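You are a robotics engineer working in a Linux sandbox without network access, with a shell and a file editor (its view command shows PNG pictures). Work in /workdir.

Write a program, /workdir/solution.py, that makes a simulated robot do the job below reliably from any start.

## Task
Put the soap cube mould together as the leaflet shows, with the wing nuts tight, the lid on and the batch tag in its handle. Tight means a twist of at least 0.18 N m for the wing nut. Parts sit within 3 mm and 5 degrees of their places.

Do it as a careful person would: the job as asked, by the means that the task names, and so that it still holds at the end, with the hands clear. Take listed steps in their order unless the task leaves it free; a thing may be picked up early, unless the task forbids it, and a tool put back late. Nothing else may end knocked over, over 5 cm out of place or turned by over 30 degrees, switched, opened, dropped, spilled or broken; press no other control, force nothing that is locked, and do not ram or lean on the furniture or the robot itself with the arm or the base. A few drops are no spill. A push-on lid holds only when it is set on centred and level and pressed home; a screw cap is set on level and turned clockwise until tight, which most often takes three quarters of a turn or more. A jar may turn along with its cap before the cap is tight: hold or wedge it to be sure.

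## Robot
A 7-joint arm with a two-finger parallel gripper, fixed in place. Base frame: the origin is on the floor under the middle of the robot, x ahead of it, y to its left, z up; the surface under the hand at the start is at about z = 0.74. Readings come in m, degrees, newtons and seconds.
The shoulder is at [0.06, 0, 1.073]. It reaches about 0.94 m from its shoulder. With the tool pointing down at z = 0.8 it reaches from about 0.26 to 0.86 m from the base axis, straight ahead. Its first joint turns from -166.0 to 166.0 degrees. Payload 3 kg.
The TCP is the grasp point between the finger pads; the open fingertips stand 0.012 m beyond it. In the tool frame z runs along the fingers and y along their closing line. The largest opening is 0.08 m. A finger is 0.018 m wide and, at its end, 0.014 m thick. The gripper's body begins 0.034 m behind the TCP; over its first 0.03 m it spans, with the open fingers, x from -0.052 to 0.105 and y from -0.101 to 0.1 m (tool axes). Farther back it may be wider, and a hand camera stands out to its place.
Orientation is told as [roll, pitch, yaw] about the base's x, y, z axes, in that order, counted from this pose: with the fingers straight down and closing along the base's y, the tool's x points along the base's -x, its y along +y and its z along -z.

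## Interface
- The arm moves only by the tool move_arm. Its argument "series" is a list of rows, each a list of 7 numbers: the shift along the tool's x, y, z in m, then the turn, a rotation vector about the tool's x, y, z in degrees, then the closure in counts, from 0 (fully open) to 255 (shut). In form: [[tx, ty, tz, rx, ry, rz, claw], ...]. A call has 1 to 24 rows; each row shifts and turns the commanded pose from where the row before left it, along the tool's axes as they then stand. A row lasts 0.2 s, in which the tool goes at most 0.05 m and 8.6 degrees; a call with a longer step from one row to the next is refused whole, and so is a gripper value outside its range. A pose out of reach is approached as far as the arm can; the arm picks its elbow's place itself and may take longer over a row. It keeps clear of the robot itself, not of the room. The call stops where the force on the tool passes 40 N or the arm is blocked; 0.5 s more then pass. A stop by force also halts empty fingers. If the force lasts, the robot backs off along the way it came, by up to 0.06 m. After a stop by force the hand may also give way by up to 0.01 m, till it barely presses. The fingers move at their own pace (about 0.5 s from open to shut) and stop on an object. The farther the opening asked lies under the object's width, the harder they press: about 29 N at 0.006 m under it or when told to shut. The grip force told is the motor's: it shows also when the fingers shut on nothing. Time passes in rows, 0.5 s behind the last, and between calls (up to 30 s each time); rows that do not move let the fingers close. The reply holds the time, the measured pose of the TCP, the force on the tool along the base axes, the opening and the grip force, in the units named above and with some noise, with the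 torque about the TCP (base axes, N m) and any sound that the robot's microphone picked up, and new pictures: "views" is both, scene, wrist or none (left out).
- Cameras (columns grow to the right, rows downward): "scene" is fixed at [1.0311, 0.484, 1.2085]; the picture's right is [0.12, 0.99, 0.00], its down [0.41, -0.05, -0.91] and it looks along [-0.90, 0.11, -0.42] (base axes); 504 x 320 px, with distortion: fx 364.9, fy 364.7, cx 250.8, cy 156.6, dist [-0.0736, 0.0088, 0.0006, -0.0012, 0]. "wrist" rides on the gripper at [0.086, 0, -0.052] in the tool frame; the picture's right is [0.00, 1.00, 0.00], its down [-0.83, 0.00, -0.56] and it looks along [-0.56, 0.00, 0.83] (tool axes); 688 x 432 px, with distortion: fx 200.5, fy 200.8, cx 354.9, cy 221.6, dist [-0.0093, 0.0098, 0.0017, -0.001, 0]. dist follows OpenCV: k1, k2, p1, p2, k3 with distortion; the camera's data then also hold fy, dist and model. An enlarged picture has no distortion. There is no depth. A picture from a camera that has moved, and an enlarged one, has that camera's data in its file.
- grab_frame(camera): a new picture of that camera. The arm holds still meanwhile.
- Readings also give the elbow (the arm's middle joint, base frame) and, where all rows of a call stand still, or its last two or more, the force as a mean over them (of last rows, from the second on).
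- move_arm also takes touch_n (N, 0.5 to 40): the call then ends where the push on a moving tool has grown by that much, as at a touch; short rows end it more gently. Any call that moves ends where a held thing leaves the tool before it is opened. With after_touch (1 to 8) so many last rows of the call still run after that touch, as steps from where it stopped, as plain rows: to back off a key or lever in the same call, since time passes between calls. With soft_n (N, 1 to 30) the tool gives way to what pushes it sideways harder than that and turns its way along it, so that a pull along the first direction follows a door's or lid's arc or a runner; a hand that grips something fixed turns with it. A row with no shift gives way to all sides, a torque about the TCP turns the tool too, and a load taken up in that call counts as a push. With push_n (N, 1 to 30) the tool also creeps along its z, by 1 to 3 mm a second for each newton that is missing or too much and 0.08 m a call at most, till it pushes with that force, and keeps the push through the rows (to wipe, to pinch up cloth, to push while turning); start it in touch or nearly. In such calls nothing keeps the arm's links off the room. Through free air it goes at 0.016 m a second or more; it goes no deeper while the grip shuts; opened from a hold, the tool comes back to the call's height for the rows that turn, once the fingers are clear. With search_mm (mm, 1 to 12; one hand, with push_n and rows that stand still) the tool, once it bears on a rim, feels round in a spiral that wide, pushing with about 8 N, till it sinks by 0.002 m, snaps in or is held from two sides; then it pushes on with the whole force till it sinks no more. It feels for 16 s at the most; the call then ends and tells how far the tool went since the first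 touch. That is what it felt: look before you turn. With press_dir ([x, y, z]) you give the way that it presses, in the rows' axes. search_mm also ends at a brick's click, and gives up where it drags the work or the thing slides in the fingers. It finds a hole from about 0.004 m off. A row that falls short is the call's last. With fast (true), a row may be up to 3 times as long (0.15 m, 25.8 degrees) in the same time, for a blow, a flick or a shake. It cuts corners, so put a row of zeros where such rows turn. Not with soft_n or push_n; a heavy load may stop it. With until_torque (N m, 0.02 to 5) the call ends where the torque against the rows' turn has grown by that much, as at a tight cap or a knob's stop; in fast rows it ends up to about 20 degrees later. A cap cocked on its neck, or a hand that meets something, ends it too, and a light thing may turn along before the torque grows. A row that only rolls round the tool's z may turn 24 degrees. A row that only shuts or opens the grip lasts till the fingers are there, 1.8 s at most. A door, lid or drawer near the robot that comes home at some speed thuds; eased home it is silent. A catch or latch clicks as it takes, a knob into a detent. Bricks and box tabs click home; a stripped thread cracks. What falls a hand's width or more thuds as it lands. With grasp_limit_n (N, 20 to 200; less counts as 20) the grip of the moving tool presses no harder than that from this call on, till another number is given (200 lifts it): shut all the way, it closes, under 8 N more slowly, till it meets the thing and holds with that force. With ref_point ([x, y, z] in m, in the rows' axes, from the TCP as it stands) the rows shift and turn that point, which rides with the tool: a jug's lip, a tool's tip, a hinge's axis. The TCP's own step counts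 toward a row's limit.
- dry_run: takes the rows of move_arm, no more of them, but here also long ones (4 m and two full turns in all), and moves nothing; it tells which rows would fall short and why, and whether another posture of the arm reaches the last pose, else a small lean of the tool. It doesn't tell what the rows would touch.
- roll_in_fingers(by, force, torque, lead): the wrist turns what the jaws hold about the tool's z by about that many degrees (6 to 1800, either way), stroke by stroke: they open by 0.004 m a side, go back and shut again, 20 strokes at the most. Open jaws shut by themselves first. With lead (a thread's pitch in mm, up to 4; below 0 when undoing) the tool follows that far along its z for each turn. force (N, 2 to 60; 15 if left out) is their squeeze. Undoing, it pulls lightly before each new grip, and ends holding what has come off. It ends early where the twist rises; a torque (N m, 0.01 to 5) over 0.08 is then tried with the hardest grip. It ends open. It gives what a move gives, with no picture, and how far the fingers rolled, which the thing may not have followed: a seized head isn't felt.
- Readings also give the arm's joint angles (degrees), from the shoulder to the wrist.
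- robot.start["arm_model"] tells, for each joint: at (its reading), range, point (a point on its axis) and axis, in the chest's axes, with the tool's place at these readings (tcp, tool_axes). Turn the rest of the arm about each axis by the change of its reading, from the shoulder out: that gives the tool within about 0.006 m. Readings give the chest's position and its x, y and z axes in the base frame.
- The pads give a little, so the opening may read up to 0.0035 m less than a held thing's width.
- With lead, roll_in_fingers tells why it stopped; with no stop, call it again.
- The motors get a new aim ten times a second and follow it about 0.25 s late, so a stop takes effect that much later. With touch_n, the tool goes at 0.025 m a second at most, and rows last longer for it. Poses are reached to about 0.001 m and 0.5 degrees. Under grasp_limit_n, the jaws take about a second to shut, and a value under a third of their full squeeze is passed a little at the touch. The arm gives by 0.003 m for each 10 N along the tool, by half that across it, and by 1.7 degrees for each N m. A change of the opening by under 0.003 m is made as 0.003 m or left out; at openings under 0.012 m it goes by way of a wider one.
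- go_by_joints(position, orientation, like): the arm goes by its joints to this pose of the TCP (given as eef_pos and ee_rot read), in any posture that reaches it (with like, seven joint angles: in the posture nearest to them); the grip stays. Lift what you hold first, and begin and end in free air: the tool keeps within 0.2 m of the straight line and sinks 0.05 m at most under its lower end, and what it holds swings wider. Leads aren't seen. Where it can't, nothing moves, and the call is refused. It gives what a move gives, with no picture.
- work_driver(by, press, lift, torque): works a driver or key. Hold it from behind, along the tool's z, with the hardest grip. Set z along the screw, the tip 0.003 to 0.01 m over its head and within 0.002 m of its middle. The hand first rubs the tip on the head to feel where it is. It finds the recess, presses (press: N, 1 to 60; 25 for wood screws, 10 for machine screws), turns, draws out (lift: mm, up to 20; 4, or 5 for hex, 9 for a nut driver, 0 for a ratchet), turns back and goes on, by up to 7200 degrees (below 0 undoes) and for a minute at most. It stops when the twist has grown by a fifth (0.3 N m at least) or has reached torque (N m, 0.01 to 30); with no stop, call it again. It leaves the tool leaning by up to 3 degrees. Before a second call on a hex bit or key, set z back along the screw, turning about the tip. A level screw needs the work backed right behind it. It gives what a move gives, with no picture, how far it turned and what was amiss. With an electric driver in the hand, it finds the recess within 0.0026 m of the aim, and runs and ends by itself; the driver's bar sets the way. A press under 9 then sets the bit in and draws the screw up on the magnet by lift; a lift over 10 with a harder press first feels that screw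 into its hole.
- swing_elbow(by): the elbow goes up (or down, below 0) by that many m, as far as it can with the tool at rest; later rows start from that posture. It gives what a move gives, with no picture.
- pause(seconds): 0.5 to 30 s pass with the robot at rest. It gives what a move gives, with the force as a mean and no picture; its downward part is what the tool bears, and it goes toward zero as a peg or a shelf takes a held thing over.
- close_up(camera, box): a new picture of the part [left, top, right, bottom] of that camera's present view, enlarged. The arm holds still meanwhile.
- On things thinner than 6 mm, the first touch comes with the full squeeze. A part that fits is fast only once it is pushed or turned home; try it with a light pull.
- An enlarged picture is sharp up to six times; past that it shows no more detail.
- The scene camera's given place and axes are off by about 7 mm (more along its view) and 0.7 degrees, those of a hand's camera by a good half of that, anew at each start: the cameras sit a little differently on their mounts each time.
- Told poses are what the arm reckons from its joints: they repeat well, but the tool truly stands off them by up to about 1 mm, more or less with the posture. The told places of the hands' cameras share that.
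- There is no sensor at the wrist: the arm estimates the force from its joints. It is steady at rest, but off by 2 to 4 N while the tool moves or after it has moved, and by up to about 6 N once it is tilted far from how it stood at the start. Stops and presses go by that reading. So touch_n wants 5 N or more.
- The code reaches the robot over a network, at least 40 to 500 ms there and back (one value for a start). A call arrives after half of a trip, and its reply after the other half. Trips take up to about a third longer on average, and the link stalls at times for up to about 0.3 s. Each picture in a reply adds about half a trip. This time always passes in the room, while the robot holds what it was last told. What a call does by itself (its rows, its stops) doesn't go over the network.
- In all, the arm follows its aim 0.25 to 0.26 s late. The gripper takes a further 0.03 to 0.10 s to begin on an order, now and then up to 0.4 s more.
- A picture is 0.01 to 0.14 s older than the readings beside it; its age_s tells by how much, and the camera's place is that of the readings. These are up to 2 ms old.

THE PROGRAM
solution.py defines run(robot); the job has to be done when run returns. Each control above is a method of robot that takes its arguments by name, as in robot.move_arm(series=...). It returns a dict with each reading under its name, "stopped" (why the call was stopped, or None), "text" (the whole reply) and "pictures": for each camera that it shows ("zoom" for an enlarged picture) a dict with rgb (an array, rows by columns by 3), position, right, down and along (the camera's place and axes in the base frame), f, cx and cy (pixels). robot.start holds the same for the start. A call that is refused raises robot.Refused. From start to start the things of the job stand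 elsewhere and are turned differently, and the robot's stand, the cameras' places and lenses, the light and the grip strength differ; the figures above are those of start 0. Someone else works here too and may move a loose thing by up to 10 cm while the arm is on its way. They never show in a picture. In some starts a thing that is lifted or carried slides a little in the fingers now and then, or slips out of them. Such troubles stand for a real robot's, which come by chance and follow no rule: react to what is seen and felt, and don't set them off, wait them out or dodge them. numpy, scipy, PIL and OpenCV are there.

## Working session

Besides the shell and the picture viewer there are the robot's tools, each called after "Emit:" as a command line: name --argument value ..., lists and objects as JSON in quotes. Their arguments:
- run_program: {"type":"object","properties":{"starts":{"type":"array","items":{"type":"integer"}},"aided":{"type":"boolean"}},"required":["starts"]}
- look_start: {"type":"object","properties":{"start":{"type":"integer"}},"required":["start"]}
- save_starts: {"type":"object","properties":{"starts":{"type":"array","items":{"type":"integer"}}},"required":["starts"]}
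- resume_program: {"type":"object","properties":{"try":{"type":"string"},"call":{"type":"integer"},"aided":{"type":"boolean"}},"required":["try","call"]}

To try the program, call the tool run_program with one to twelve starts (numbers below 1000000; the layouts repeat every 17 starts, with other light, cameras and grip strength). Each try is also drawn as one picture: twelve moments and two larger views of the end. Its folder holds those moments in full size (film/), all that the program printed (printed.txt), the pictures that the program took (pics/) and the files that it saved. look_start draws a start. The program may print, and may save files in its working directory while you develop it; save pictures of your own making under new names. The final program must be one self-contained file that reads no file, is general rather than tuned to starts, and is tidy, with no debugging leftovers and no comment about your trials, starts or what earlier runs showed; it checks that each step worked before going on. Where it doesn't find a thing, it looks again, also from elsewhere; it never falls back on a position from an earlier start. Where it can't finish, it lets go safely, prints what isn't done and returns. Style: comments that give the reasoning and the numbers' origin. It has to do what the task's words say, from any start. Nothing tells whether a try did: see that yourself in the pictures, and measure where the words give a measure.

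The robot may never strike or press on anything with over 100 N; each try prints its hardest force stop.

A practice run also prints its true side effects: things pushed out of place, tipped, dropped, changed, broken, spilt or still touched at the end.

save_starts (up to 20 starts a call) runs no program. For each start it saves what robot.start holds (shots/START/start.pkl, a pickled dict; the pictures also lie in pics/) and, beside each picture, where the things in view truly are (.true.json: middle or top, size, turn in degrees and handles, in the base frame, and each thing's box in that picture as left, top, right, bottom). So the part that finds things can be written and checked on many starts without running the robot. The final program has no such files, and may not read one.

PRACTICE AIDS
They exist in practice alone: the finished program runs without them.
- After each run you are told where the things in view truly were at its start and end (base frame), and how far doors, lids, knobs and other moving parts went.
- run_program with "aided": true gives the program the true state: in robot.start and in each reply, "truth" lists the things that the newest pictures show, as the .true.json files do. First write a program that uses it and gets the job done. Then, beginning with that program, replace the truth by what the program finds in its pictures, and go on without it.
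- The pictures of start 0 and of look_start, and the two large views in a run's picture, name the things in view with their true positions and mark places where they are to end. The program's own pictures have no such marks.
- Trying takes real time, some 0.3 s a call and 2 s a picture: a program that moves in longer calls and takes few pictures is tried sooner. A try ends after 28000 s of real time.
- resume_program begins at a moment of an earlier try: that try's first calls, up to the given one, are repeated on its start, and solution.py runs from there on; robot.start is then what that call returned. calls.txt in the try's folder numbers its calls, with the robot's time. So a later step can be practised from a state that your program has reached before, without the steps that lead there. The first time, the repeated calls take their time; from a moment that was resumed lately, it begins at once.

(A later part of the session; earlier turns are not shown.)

View /workdir/m1.png

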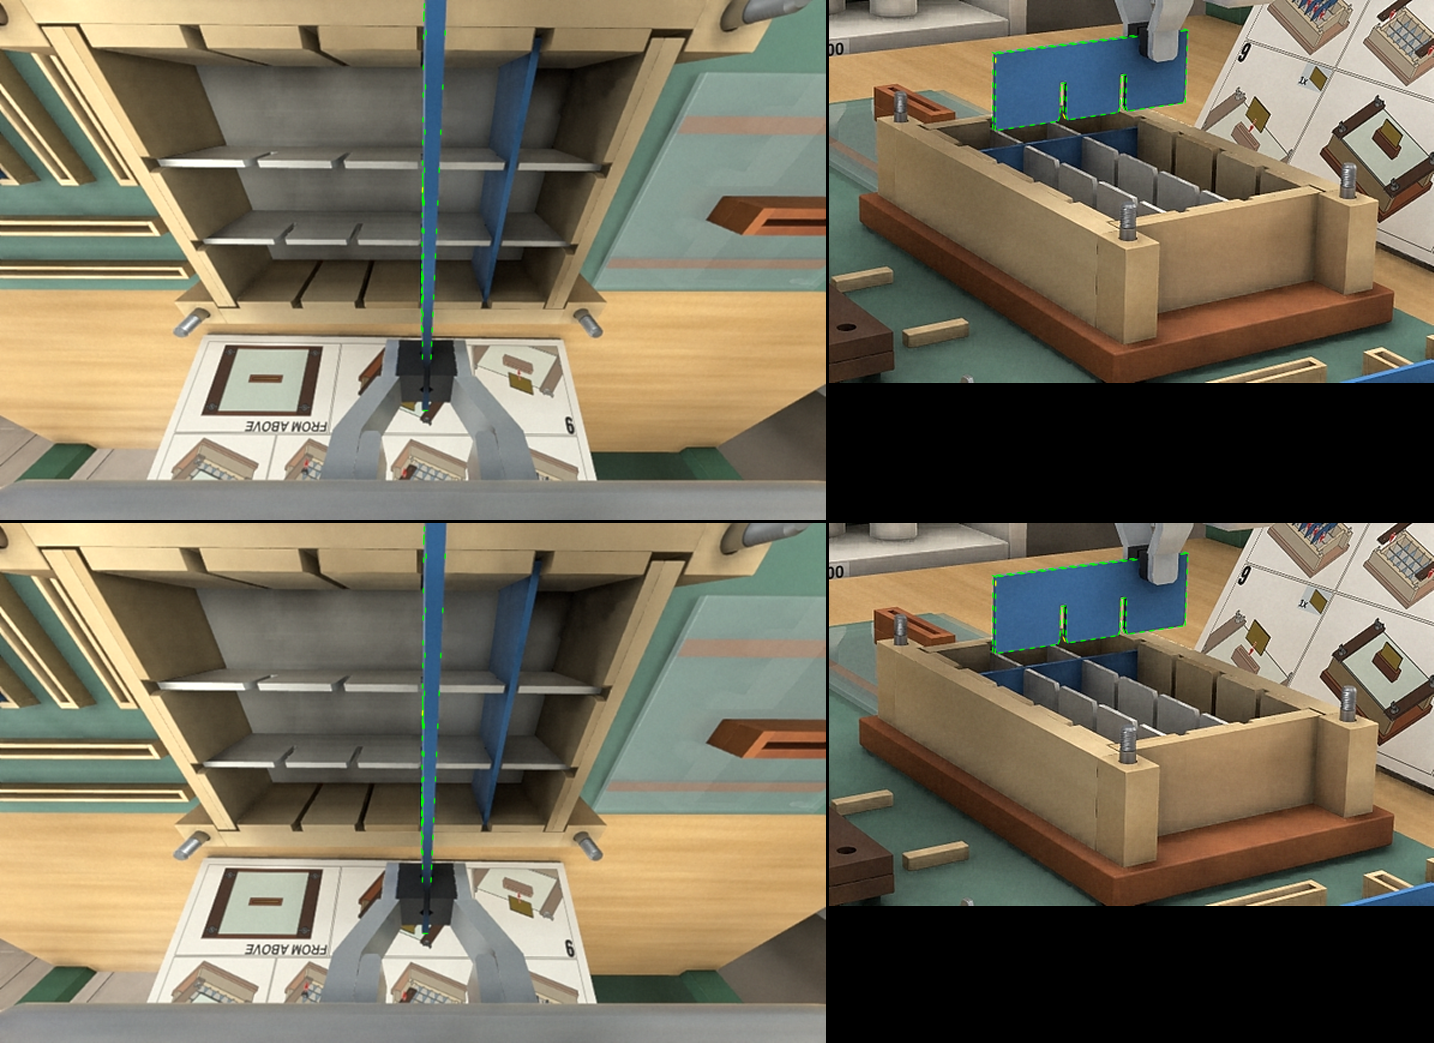

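```bash
cd /workdir && wc -l src/*.py && cat src/a_head.py src/b_shapes.py src/d_arm.py
```

```text
   98 src/a_head.py
  264 src/b_shapes.py
  275 src/c_vision.py
  232 src/d_arm.py
  195 src/e_find.py
   95 src/f_plan.py
  209 src/g_bench.py
  131 src/h_build.py
  272 src/i_nuts.py
   54 src/z_run.py
 1825 total
"""Puts the soap cube mould together in the order of its leaflet.

The fits between the parts are about half a millimetre, finer than the cameras' told places and the
arm's told pose. So every part is described by its edges (sizes measured on the kit), the hand camera
is calibrated on the mould's base, and before each insertion the held part and its seat are measured
in the same picture, where those errors cancel.

Lengths are in m and angles in degrees, except in the parts' drawings, which are in mm.
A pose is a 4 x 4 matrix in the robot's base frame.
"""
import contextlib
import functools
import itertools

import cv2
import numpy as np
from scipy import ndimage
from scipy.optimize import least_squares
from scipy.spatial import ConvexHull
from scipy.spatial.transform import Rotation

MM = 0.001
TABLE = 0.74  # the height of the table, as the task gives it


# ---------------------------------------------------------------------------------------- poses

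def pose(position=(0, 0, 0), rotation=None):
    matrix = np.eye(4)
    matrix[:3, 3] = position
    if rotation is not None:
        matrix[:3, :3] = rotation
    return matrix


def shift(x=0.0, y=0.0, z=0.0):
    return pose((x, y, z))


def turn(axis, degrees):
    return pose(rotation=Rotation.from_euler(axis, degrees, degrees=True).as_matrix())


def inv(matrix):
    return np.linalg.inv(matrix)


def from_step(step):
    """The pose of a step: three shifts and a rotation vector in degrees."""
    return pose(step[:3], Rotation.from_rotvec(step[3:], degrees=True).as_matrix())


def to_step(matrix):
    return np.r_[matrix[:3, 3], Rotation.from_matrix(matrix[:3, :3]).as_rotvec(degrees=True)]


def apply(matrix, points):
    return np.asarray(points) @ matrix[:3, :3].T + matrix[:3, 3]


def unit(vectors):
    return vectors / (np.linalg.norm(vectors, axis=-1, keepdims=True) + 1e-12)


def wrap(degrees, period=360):
    return (degrees + period / 2) % period - period / 2


def heading(vector):
    return np.degrees(np.arctan2(vector[1], vector[0]))


def yaw_of(matrix):
    return heading(matrix[:3, 0])


def tilt_of(matrix):
    return np.degrees(np.arccos(np.clip(matrix[2, 2], -1, 1)))


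def standing(position, yaw):
    return pose(position) @ turn('z', yaw)


def upright(matrix):
    return standing(matrix[:3, 3], yaw_of(matrix))


def raised(matrix, height):
    return shift(z=height) @ matrix


def distance(a, b):
    return np.linalg.norm(a[:3, 3] - b[:3, 3])


DOWN = turn('y', 180)  # the tool's axes at roll = pitch = yaw = 0


# ------------------------------------------------------------------------------ the parts' drawings

class Shape:
    """A thing as a camera sees it: pieces of edge, round rods, and convex solids that hide edges.

    It is drawn in mm, with the origin in the middle of its foot, x along it and z up.
    """
    FACES = 12  # every solid is padded to this many faces, so that all are tested in one array

    def __init__(self, name, size, piece=7.0):
        self.name, self.size, self.piece = name, np.array(size) * MM, piece
        self.points, self.reaches = np.zeros((0, 3)), np.zeros((0, 3))
        self.solids, self.rods = np.zeros((0, self.FACES, 4)), []

    def line(self, a, b):
        a, b = np.array(a, float), np.array(b, float)
        count = max(1, round(np.linalg.norm(b - a) / self.piece))
        along = (np.arange(count)[:, None] + 0.5) / count
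        self._add(a + along * (b - a), np.tile(0.3 * (b - a) / count, (count, 1)))

    def loop(self, corners):
        for a, b in zip(corners, [*corners[1:], corners[0]]):
            self.line(a, b)

    def rectangle(self, half_x, half_y, z, y=0.0):
        self.loop([(i * half_x, y + j * half_y, z) for i, j in ((1, 1), (-1, 1), (-1, -1), (1, -1))])

    def ring(self, centre, radius, count=12):
        angle = (np.arange(count) + 0.5) * 2 * np.pi / count
        spoke = radius * np.c_[np.cos(angle), np.sin(angle), 0 * angle]
        self._add(centre + spoke, 0.12 * np.cross((0, 0, 1), spoke))

    def solid(self, corners):
        # 0.15 mm undersize, so that a solid doesn't hide its own visible edges.
        faces = np.unique(ConvexHull(np.array(corners, float)).equations.round(5), axis=0)
        faces[:, 3] = (faces[:, 3] + 0.15) * MM
        self.solids = np.concatenate([self.solids, [np.resize(faces, (self.FACES, 4))]])

    def block(self, xs, ys, zs):
        self.solid(list(itertools.product(xs, ys, zs)))

    def prism(self, xs, ys, zs):
        """A block with all its edges."""
        self.block(xs, ys, zs)
        for a, b in itertools.combinations(itertools.product(xs, ys, zs), 2):
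            if np.count_nonzero(np.subtract(a, b)) == 1:
                self.line(a, b)

    def box(self, half_x, half_y, low, high):
        self.prism((-half_x, half_x), (-half_y, half_y), (low, high))

    def rod(self, x, y, heights, radii):
        """An upright cylinder or cone: where its outline lies depends on the camera."""
        angles = np.arange(10) * np.pi / 5
        self.solid([(x + r * np.cos(a), y + r * np.sin(a), z) for z, r in zip(heights, radii) for a in angles])
        count = max(2, round((heights[1] - heights[0]) / self.piece))
        for part in (np.arange(count) + 0.5) / count:
            z, radius = (np.interp(part, (0, 1), ends) for ends in (heights, radii))
            self.rods.append(np.array([x, y, z, radius, 0.3 * (heights[1] - heights[0]) / count]) * MM)

    def _add(self, points, reaches):
        self.points = np.r_[self.points, points * MM]
        self.reaches = np.r_[self.reaches, reaches * MM]

    def edges(self, eye):
        """The middles and half lengths of all pieces of edge, for a camera at `eye` (shape's frame)."""
        if not self.rods:
            return self.points, self.reaches
        rods = np.array(self.rods)
        side = unit(np.cross((0, 0, 1), eye - rods[:, :3])) * rods[:, 3:4]
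        up = rods[:, 4:] * (0, 0, 1)
        return np.r_[self.points, rods[:, :3] + side, rods[:, :3] - side], np.r_[self.reaches, up, up]

    def corners(self):
        x, y, z = self.size
        return np.array(list(itertools.product((-x / 2, x / 2), (-y / 2, y / 2), (0, z))))


CROSS_X = (-61.1, -20.4, 20.4, 61.1)  # where the short dividers stand: five cells along the mould
CROSS_Y = (-20.5, 20.5)               # where the long dividers stand: three cells across it
STUD_X, STUD_Y, STUD_TOP = 124.7, 70.0, 68.5
END_GROOVE_X = 106.2                  # the middle of the grooves that take the short walls
WALL_HEIGHT, BAR_HEIGHT, BASE_HEIGHT, LINER = 50.0, 10.0, 20.0, 0.7
DIVIDER_HEIGHT, RIB_HEIGHT, LID_HEIGHT, SLOT_DEPTH = 44.0, 6.0, 36.0, 13.8
HUB_HEIGHT, THROAT = 10.1, 4.0


def slot(x):
    """A divider's slot: 4 mm wide, with a 6.6 mm mouth. (mouth, side, side, mouth) along x."""
    return x - 3.3, x - 2, x + 2, x + 3.3


def teeth(half, cuts):
    """What is left between the cuts, each as (mouth, side, side, mouth) along x."""
    return np.r_[-half, -half, np.ravel(cuts), half, half].reshape(-1, 4)[:, [1, 0, 3, 2]]


def draw_wall(name, length, thickness, cuts, depth):
    """A wall with upright grooves in its -y face; they widen in their top 4 mm."""
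    shape = Shape(name, (length, thickness, WALL_HEIGHT))
    half, back, top, throat = length / 2, thickness / 2, WALL_HEIGHT, WALL_HEIGHT - THROAT
    floor = depth - back
    shape.block((-half, half), (floor, back), (0, top))
    outline = [(half, back, top), (-half, back, top)]
    for mouth_0, side_0, side_1, mouth_1 in teeth(half, cuts):
        profile = ((side_0, 0), (side_0, throat), (mouth_0, top), (mouth_1, top), (side_1, throat), (side_1, 0))
        shape.solid([(x, y, z) for x, z in profile for y in (-back, floor + 1)])
        outline += [(mouth_0, floor, top), (mouth_0, -back, top), (mouth_1, -back, top), (mouth_1, floor, top)]
        shape.line((side_0, -back, 0), (side_1, -back, 0))
        for side, mouth in ((side_0, mouth_0), (side_1, mouth_1)):
            shape.line((side, -back, 0), (side, -back, throat))
            shape.line((side, -back, throat), (mouth, -back, top))
            if side != mouth:
                shape.line((side, -back, throat), (side, floor, throat))
    shape.loop(outline)
    shape.line((-half, back, 0), (half, back, 0))
    for x in (-half, half):
        shape.line((x, back, 0), (x, back, top))
        shape.line((x, back, 0), (x, -back, 0))
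    return shape


def draw_long_wall():
    wide = (98.3, 99.6, 112.75, 112.75)  # only its inner side has a lead-in
    shape = draw_wall('long wall', 276, 20, [[-x for x in wide[::-1]], *map(slot, CROSS_X), wide], 6.0)
    for x in (-STUD_X, STUD_X):
        shape.ring((x, 0, WALL_HEIGHT), 4.6)
    return shape


def draw_divider(name, length, crossings, slots_up):
    """A 3 mm plate, 44 mm high, slotted to half its height."""
    shape = Shape(name, (length, 3, 44))
    half = length / 2
    spine, rim = (0, 44) if slots_up else (44, 0)
    throat = rim + (-3 if slots_up else 3)
    shape.block((-half, half), (-1.5, 1.5), (spine, 22))
    outline = [(half, spine), (-half, spine)]
    for mouth_0, side_0, side_1, mouth_1 in teeth(half, [slot(x) for x in crossings]):
        shape.block((mouth_0, mouth_1), (-1.5, 1.5), (spine, rim))
        outline += [(side_0, 22), (side_0, throat), (mouth_0, rim), (mouth_1, rim), (side_1, throat), (side_1, 22)]
    for y in (-1.5, 1.5):
        shape.loop([(x, y, z) for x, z in outline])
    for x, z in outline:
        if z == 44:
            shape.line((x, -1.5, z), (x, 1.5, z))
    return shape


def draw_plain(name, size, piece=7.0):
    shape = Shape(name, size, piece)
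    shape.box(size[0] / 2, size[1] / 2, 0, size[2])
    return shape


def draw_bar():
    shape = draw_plain('clamp bar', (172, 35.8, BAR_HEIGHT))
    for x in (-STUD_Y, STUD_Y):
        shape.ring((x, 0, BAR_HEIGHT), 4.8)
    return shape


def draw_base():
    """Unlike the others it has its origin in its top face, on which the mould is built."""
    shape = Shape('base', (290, 180, STUD_TOP))
    shape.box(144.8, 89.8, -16.5, 0)
    shape.rectangle(100.15, 60.15, LINER)
    for x, y in itertools.product((-STUD_X, STUD_X), (-STUD_Y, STUD_Y)):
        shape.rod(x, y, (0, STUD_TOP - 1), (4, 4))
        shape.ring((x, y, STUD_TOP), 3, 8)
    return shape


def draw_lid():
    """The pane is clear: it hides nothing, and the ribs under it show."""
    shape = Shape('lid', (209, 160, LID_HEIGHT))
    for z in (RIB_HEIGHT, RIB_HEIGHT + 4):
        shape.rectangle(104.5, 79.9, z)
    for y in (-53.4, 53.4):
        shape.rectangle(98.2, 4.9, RIB_HEIGHT, y)
    shape.box(46, 9.5, RIB_HEIGHT + 4, LID_HEIGHT)
    shape.rectangle(38, 2.65, LID_HEIGHT)
    return shape


def draw_nut():
    shape = Shape('wing nut', (33, 17, 19), piece=3.0)
    shape.rod(0, 0, (0, HUB_HEIGHT), (8.3, 7.5))
    for z, radius in ((0, 8.3), (HUB_HEIGHT, 7.5)):
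        shape.ring((0, 0, z), radius, 16)
        shape.ring((0, 0, z), 4.25)
    wing = ((6.7, HUB_HEIGHT), (10.6, 19.0), (14.4, 19.0), (16.5, 14.4), (13.8, 6.2), (8.0, 3.2))
    for side in (-1, 1):
        shape.solid([(side * x, y, z) for x, z in wing for y in (-1.7, 1.7)])
        for (x0, z0), (x1, z1) in zip(wing, wing[1:]):
            shape.line((side * x1, -1.7, z1), (side * x1, 1.7, z1))
            for y in (-1.7, 1.7):
                shape.line((side * x0, y, z0), (side * x1, y, z1))
    return shape


def draw_wrist():
    """All the room that the wrist may take, in the tool's frame: it is 120 mm thick and stands 88 mm off to any side."""
    shape = Shape('wrist', (0, 0, 0))
    shape.rod(0, 0, (-210, -147), (160, 112))
    shape.ring((0, 0, -147), 112, 24)
    return shape


WRIST = draw_wrist()
BASE = draw_base()
LONG_WALL = draw_long_wall()
SHORT_WALL = draw_wall('short wall', 129.7, 11.7, [slot(y) for y in CROSS_Y], 4.5)
LONG_DIVIDER = draw_divider('long divider', 207, CROSS_X, slots_up=True)
SHORT_DIVIDER = draw_divider('short divider', 130, CROSS_Y, slots_up=False)
BAR = draw_bar()
LID = draw_lid()
TAG = draw_plain('batch tag', (74, 2.2, 50), piece=5.0)
NUT = draw_nut()
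RACK = Shape('rack', (0, 0, 0))  # only there to hide a plate's foot, with room for the plate to be off
RACK.block((-130, 130), (-30, 30), (-5, 12.5))


@functools.lru_cache
def draw_hand(opening):
    """The fingers, the body and the camera on its stalk, in the tool's frame; the opening is in mm."""
    shape = Shape('hand', (0, 0, 0))
    inner = opening / 2
    for side in (-1, 1):
        shape.prism((-9.3, 9.3), (side * inner, side * (inner + 14.5)), (-7, 12.3))
        shape.solid([(x, side * (inner + y), z)
                     for x in (-11, 11) for y, z in ((8, -6), (15, -6), (27, -27), (27, -34), (10, -34))])
    shape.prism((-21, 21), (-101, 101), (-42, -34))
    shape.prism((-32, 32), (-101, 101), (-110, -42))
    shape.prism((-52, -32), (-25, 25), (-110, -45))
    shape.prism((32, 105), (-45, 45), (-90, -38))
    return shape


class Part:
    """A shape at a place. Of a part in the mould, `seat` is the place where it belongs."""

    def __init__(self, shape, place, seat=None):
        self.shape, self.place, self.seat = shape, place, seat

    def corners(self):
        return apply(self.place, self.shape.corners())

    def stands_over(self, point, margin):
        return np.all(np.abs(apply(inv(self.place), point)[:2]) < self.shape.size[:2] / 2 + margin)

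    def solids(self):
        """The solids as faces (a, b, c, d); inside is where all of a solid's faces give less than zero."""
        return self.shape.solids @ inv(self.place)

    def gap_to(self, others):
        """About the least distance to the other parts."""
        def least(part, solids):
            points = apply(part.place, part.shape.points)
            depths = (points @ solids[..., :3].reshape(-1, 3).T).reshape(len(points), -1, Shape.FACES) + solids[..., 3]
            return depths.max(axis=2).min()

        return min((min(least(self, other.solids()), least(other, self.solids())) for other in others), default=1.0)


# ---------------------------------------------------------------------------------------- the arm

class Trouble(Exception):
    """A step that didn't work."""


def tool_pose(position, yaw):
    """The tool pointing straight down; its hand camera then looks along `yaw`."""
    return standing(position, yaw) @ DOWN


def tool_yaw(tool):
    return yaw_of(tool @ DOWN)


class Arm:
    """Motion in the base frame, and the cameras' pictures as views."""
    ROW_SHIFT, ROW_TURN = 0.045, 8.0  # a little under what a row may do
    WIDEST = 0.08
    # From the arm's model: shoulder to wrist at full stretch, wrist to the last axis, and along that to the TCP.
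    STRETCH, WRIST_OFFSET, HAND_LENGTH = 0.7194, 0.088, 0.207
    EASY_SPARE = 0.15  # the spare reach about midway between the robot's body and full stretch
    # A held wall hangs 50 mm under the TCP and a move by joints may sink 50 mm; the studs are 97 mm high.
    TRAVEL_HEIGHT = TABLE + 0.21

    def __init__(self, robot):
        self.robot, self.claw, self.load = robot, 0, None
        self.barred = []  # poses to which the arm found no way
        self._read(robot.start)
        self.aim = self.tool  # the commanded pose, from which the rows count
        self.model = {name: np.array(entry) for name, entry in robot.start['arm_model'].items()
                      if name in ('at', 'range', 'point', 'axis', 'tcp', 'tool_axes')}
        self.chest = pose(robot.start['chest position'], np.array(robot.start['chest axes']).T)
        self.shoulder = apply(self.chest, self.model['point'][0])
        self.wrist_range = self.model['range'][6]
        self.lenses = robot.start['pictures']
        self.told_mount = inv(self.tool) @ told_camera(self.lenses['wrist'])
        # The hand camera in the tool's frame and the scene camera in the base frame; both are calibrated later.
        self.mount, self.room_camera = self.told_mount, told_camera(self.lenses['scene'])

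    def _read(self, reply):
        self.tool = pose(reply['eef_pos'], Rotation.from_euler('xyz', reply['ee_rot'], degrees=True).as_matrix()) @ DOWN
        self.force, self.torque = np.array(reply['wrist_force']), np.array(reply['wrist_torque'])
        self.opening, self.joints = reply['gripper_width'], np.array(reply['joint angles'])
        self.reply = reply
        stopped = reply['stopped'] or ('a row fell short' if 'out of reach' in reply['text'] else None)
        if stopped:
            dbg('   stopped:', stopped[:70], self.force, self.torque, self.opening * 1e3)
            self.aim = self.tool
        return stopped

    def call(self, control, **arguments):
        try:
            return getattr(self.robot, control)(**arguments)
        except self.robot.Refused as refusal:
            raise Trouble(f'{control} was refused: {refusal}') from None

    # What the arm can reach

    def spare_reach(self, tool):
        """How far the arm is from its full stretch; below zero the pose is out of reach."""
        to_last_joint = tool[:3, 3] - self.HAND_LENGTH * tool[:3, 2] - self.shoulder
        along = to_last_joint @ tool[:3, 2]
        across = np.sqrt(to_last_joint @ to_last_joint - along ** 2)
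        return self.STRETCH - np.hypot(along, across - self.WRIST_OFFSET)

    def bearing(self, point):
        return heading(point - self.shoulder)

    def wrist_angle(self, tool):
        """The last joint's angle with the elbow straight up, within the turn that centres on its range."""
        middle = np.mean(self.wrist_range)
        return middle + wrap(self.bearing(tool[:3, 3]) - tool_yaw(tool) - middle)

    def wrist_room(self, tool):
        """Degrees that the last joint has left to its nearer stop."""
        angle = self.wrist_angle(tool)
        return min(angle - self.wrist_range[0], self.wrist_range[1] - angle)

    def tool_at(self, joints):
        model, chain = self.model, self.chest
        turns = Rotation.from_rotvec(unit(model['axis']) * (joints - model['at'])[:, None], degrees=True).as_matrix()
        for point, rotation in zip(model['point'], turns):
            chain = chain @ pose(point - rotation @ point, rotation)
        return chain @ pose(model['tcp'], model['tool_axes'].T)

    def posture(self, tool):
        """Joint angles with the elbow up that suit a pose; None if there are none.

        A tool that leans far can need the forearm turned over, and the joints then keep 15 degrees off their stops.
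        """
        usual = np.array([self.bearing(tool[:3, 3]), 25, 0, 105, 0, 50, self.wrist_angle(tool)])
        if tilt_of(tool @ DOWN) < 28:
            return usual if self.wrist_room(tool) > 6 else None
        low, high = (self.model['range'] + (15, -15)).T
        high[1] += 13              # at full stretch the upper arm comes down close to its stop
        low[2], high[2] = -50, 50  # the third joint lays the elbow over

        def misfits(joints):
            return np.r_[to_step(inv(tool) @ self.tool_at(joints)) / np.repeat((MM, 0.2), 3), joints[2] / 100]

        for twist in (0, 130, -130):
            start = usual + (0, 0, 0, 0, twist, 0, -twist)
            start[6] = low[6] + (start[6] - low[6]) % 360
            result = least_squares(misfits, np.clip(start, low + 1, high - 1), bounds=(low, high), max_nfev=30)
            if np.abs(result.fun[:6]).max() < 1:
                return result.x
        return None

    def reaches(self, tool):
        """The arm stops 0.6 mm short of full stretch, and a closer look can move a part by 2 mm."""
        barred = any(np.linalg.norm((tool - other)[:2, 3]) < 0.06 and abs(wrap(tool_yaw(tool) - tool_yaw(other))) < 60
                     for other in self.barred)
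        return not barred and self.spare_reach(tool) > 2.5 * MM and self.posture(tool) is not None

    def within_reach(self, tool):
        """The pose, drawn in towards the shoulder as far as that is needed."""
        inward = turn('z', self.bearing(tool[:3, 3]))[:3, 0] * -MM
        while self.spare_reach(tool) < 2 * MM:
            tool = shift(*inward) @ tool
        return tool

    def overhead(self, tool):
        return self.within_reach(raised(tool, max(0.0, self.TRAVEL_HEIGHT - tool[2, 3])))

    # Motion

    def fly(self, target, like):
        """A move through free air, by the joints.

        The mast on the robot's stand can be in the way of the usual posture; then any will do. Where none
        does, later plans keep off that pose.
        """
        orientation = Rotation.from_matrix((target @ DOWN)[:3, :3]).as_euler('xyz', degrees=True)
        for posture in ({'like': [float(angle) for angle in like]}, {}):
            with contextlib.suppress(Trouble):
                reply = self.call('go_by_joints', position=target[:3, 3].tolist(), orientation=orientation.tolist(), **posture)
                self.aim = target
                return self._read(reply)
        self.barred.append(target)
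        raise Trouble('the arm found no way to a pose')

    def rows(self, steps, **options):
        """Runs steps that count in the tool's own frame. Returns why the arm stopped, if it did."""
        for first in range(0, len(steps), 24):
            batch = steps[first:first + 24]
            reply = self.call('move_arm', series=[[*map(float, step), self.claw] for step in batch], **options)
            for step in batch:
                self.aim = self.aim @ from_step(step)
            stopped = self._read(reply)
            if stopped:
                return stopped
        return None

    def follow(self, path, rest=0, **options):
        """One row for each pose. Rows of rest at the end let the arm settle from 0.7 mm to 0.3 mm."""
        steps = [to_step(inv(a) @ b) for a, b in zip([self.aim, *path], path)]
        return self.rows(steps + [np.zeros(6)] * rest, **options)

    def move(self, *targets, speed=0.15, **options):
        """Straight moves from one target to the next."""
        path = [self.aim]
        for target in targets:
            start, whole = path[-1], to_step(inv(path[-1]) @ target)
            count = int(max(1, np.ceil(np.linalg.norm(whole[:3]) / min(self.ROW_SHIFT, 0.2 * speed)),
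                            np.ceil(np.linalg.norm(whole[3:]) / self.ROW_TURN)))
            path += [start @ from_step(whole * (k + 1) / count) for k in range(count)]
        return self.follow(path[1:], **options)

    def roll(self, degrees, pace=23.5, rest=0, **options):
        """Turns about the tool's own axis, clockwise from above, by `pace` degrees a row at the most."""
        count = int(np.ceil(abs(degrees) / pace))
        return self.rows([np.r_[np.zeros(5), degrees / count]] * count + [np.zeros(6)] * rest, **options)

    def rise(self):
        if self.aim[2, 3] < self.TRAVEL_HEIGHT - 0.005:
            return self.move(self.overhead(self.aim))
        return None

    def travel(self, target, then=None):
        """Up, across and down to a pose in free air, in a posture that suits the pose that is to follow."""
        like = self.posture(target if then is None else then)
        if like is None:
            raise Trouble('the wrist has no room for a pose')
        stopped = self.rise() or self.fly(self.overhead(target), like) or self.move(target, rest=1)
        if stopped:
            raise Trouble(f'the arm was stopped on its way: {stopped}')

    def jaws(self, opening, **options):
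        self.claw = int(np.clip(round(255 * (1 - opening / self.WIDEST)), 0, 255))
        self.rows([np.zeros(6)], **options)

    def grip(self, opening):
        """Shuts the jaws, and keeps in mind where the load came from and how wide they were."""
        self.jaws(0)
        self.load = self.aim, opening

    def release(self):
        _, opening = self.load
        self.load = None
        self.jaws(opening)

    def holds(self, width):
        """The pads give, so the opening may read 3.5 mm under the width."""
        return max(width - 3.5 * MM, 0.5 * MM) < self.opening < width + 2 * MM

    # Pictures

    def _picture(self, name, camera, points):
        """A picture, enlarged as far as it still shows these points (six times at the most)."""
        whole = View(self.lenses[name], camera)
        pixels = np.clip(whole.project(points), 0, whole.extent)
        low, high = pixels.min(axis=0), pixels.max(axis=0)
        half = whole.extent / 2 * np.clip(np.max((high - low + 12) / whole.extent), 1 / 6, 1)
        middle = np.clip((low + high) / 2, half, whole.extent - half)
        return self.call('close_up', camera=name, box=np.r_[middle - half, middle + half].tolist())['pictures']['zoom']

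    def look(self, points):
        picture = self._picture('wrist', self.tool @ self.mount, points)
        tool = told_camera(picture) @ inv(self.told_mount)
        return View(picture, tool @ self.mount, tool, self.opening)

    def look_from_room(self, points):
        return View(self._picture('scene', self.room_camera, points), self.room_camera, self.tool, self.opening)

    def viewpoint(self, point, yaw, away, lean=0.0, slant=20.0):
        """The tool's pose from which the hand camera sees a point `slant` degrees ahead of straight down."""
        tool = turn('z', yaw) @ turn('y', lean) @ DOWN
        sight = (turn('z', yaw) @ turn('y', -slant))[:3, :3] @ (0, 0, -away)
        return self.within_reach(shift(*(point - sight - tool[:3, :3] @ self.mount[:3, 3])) @ tool)
```

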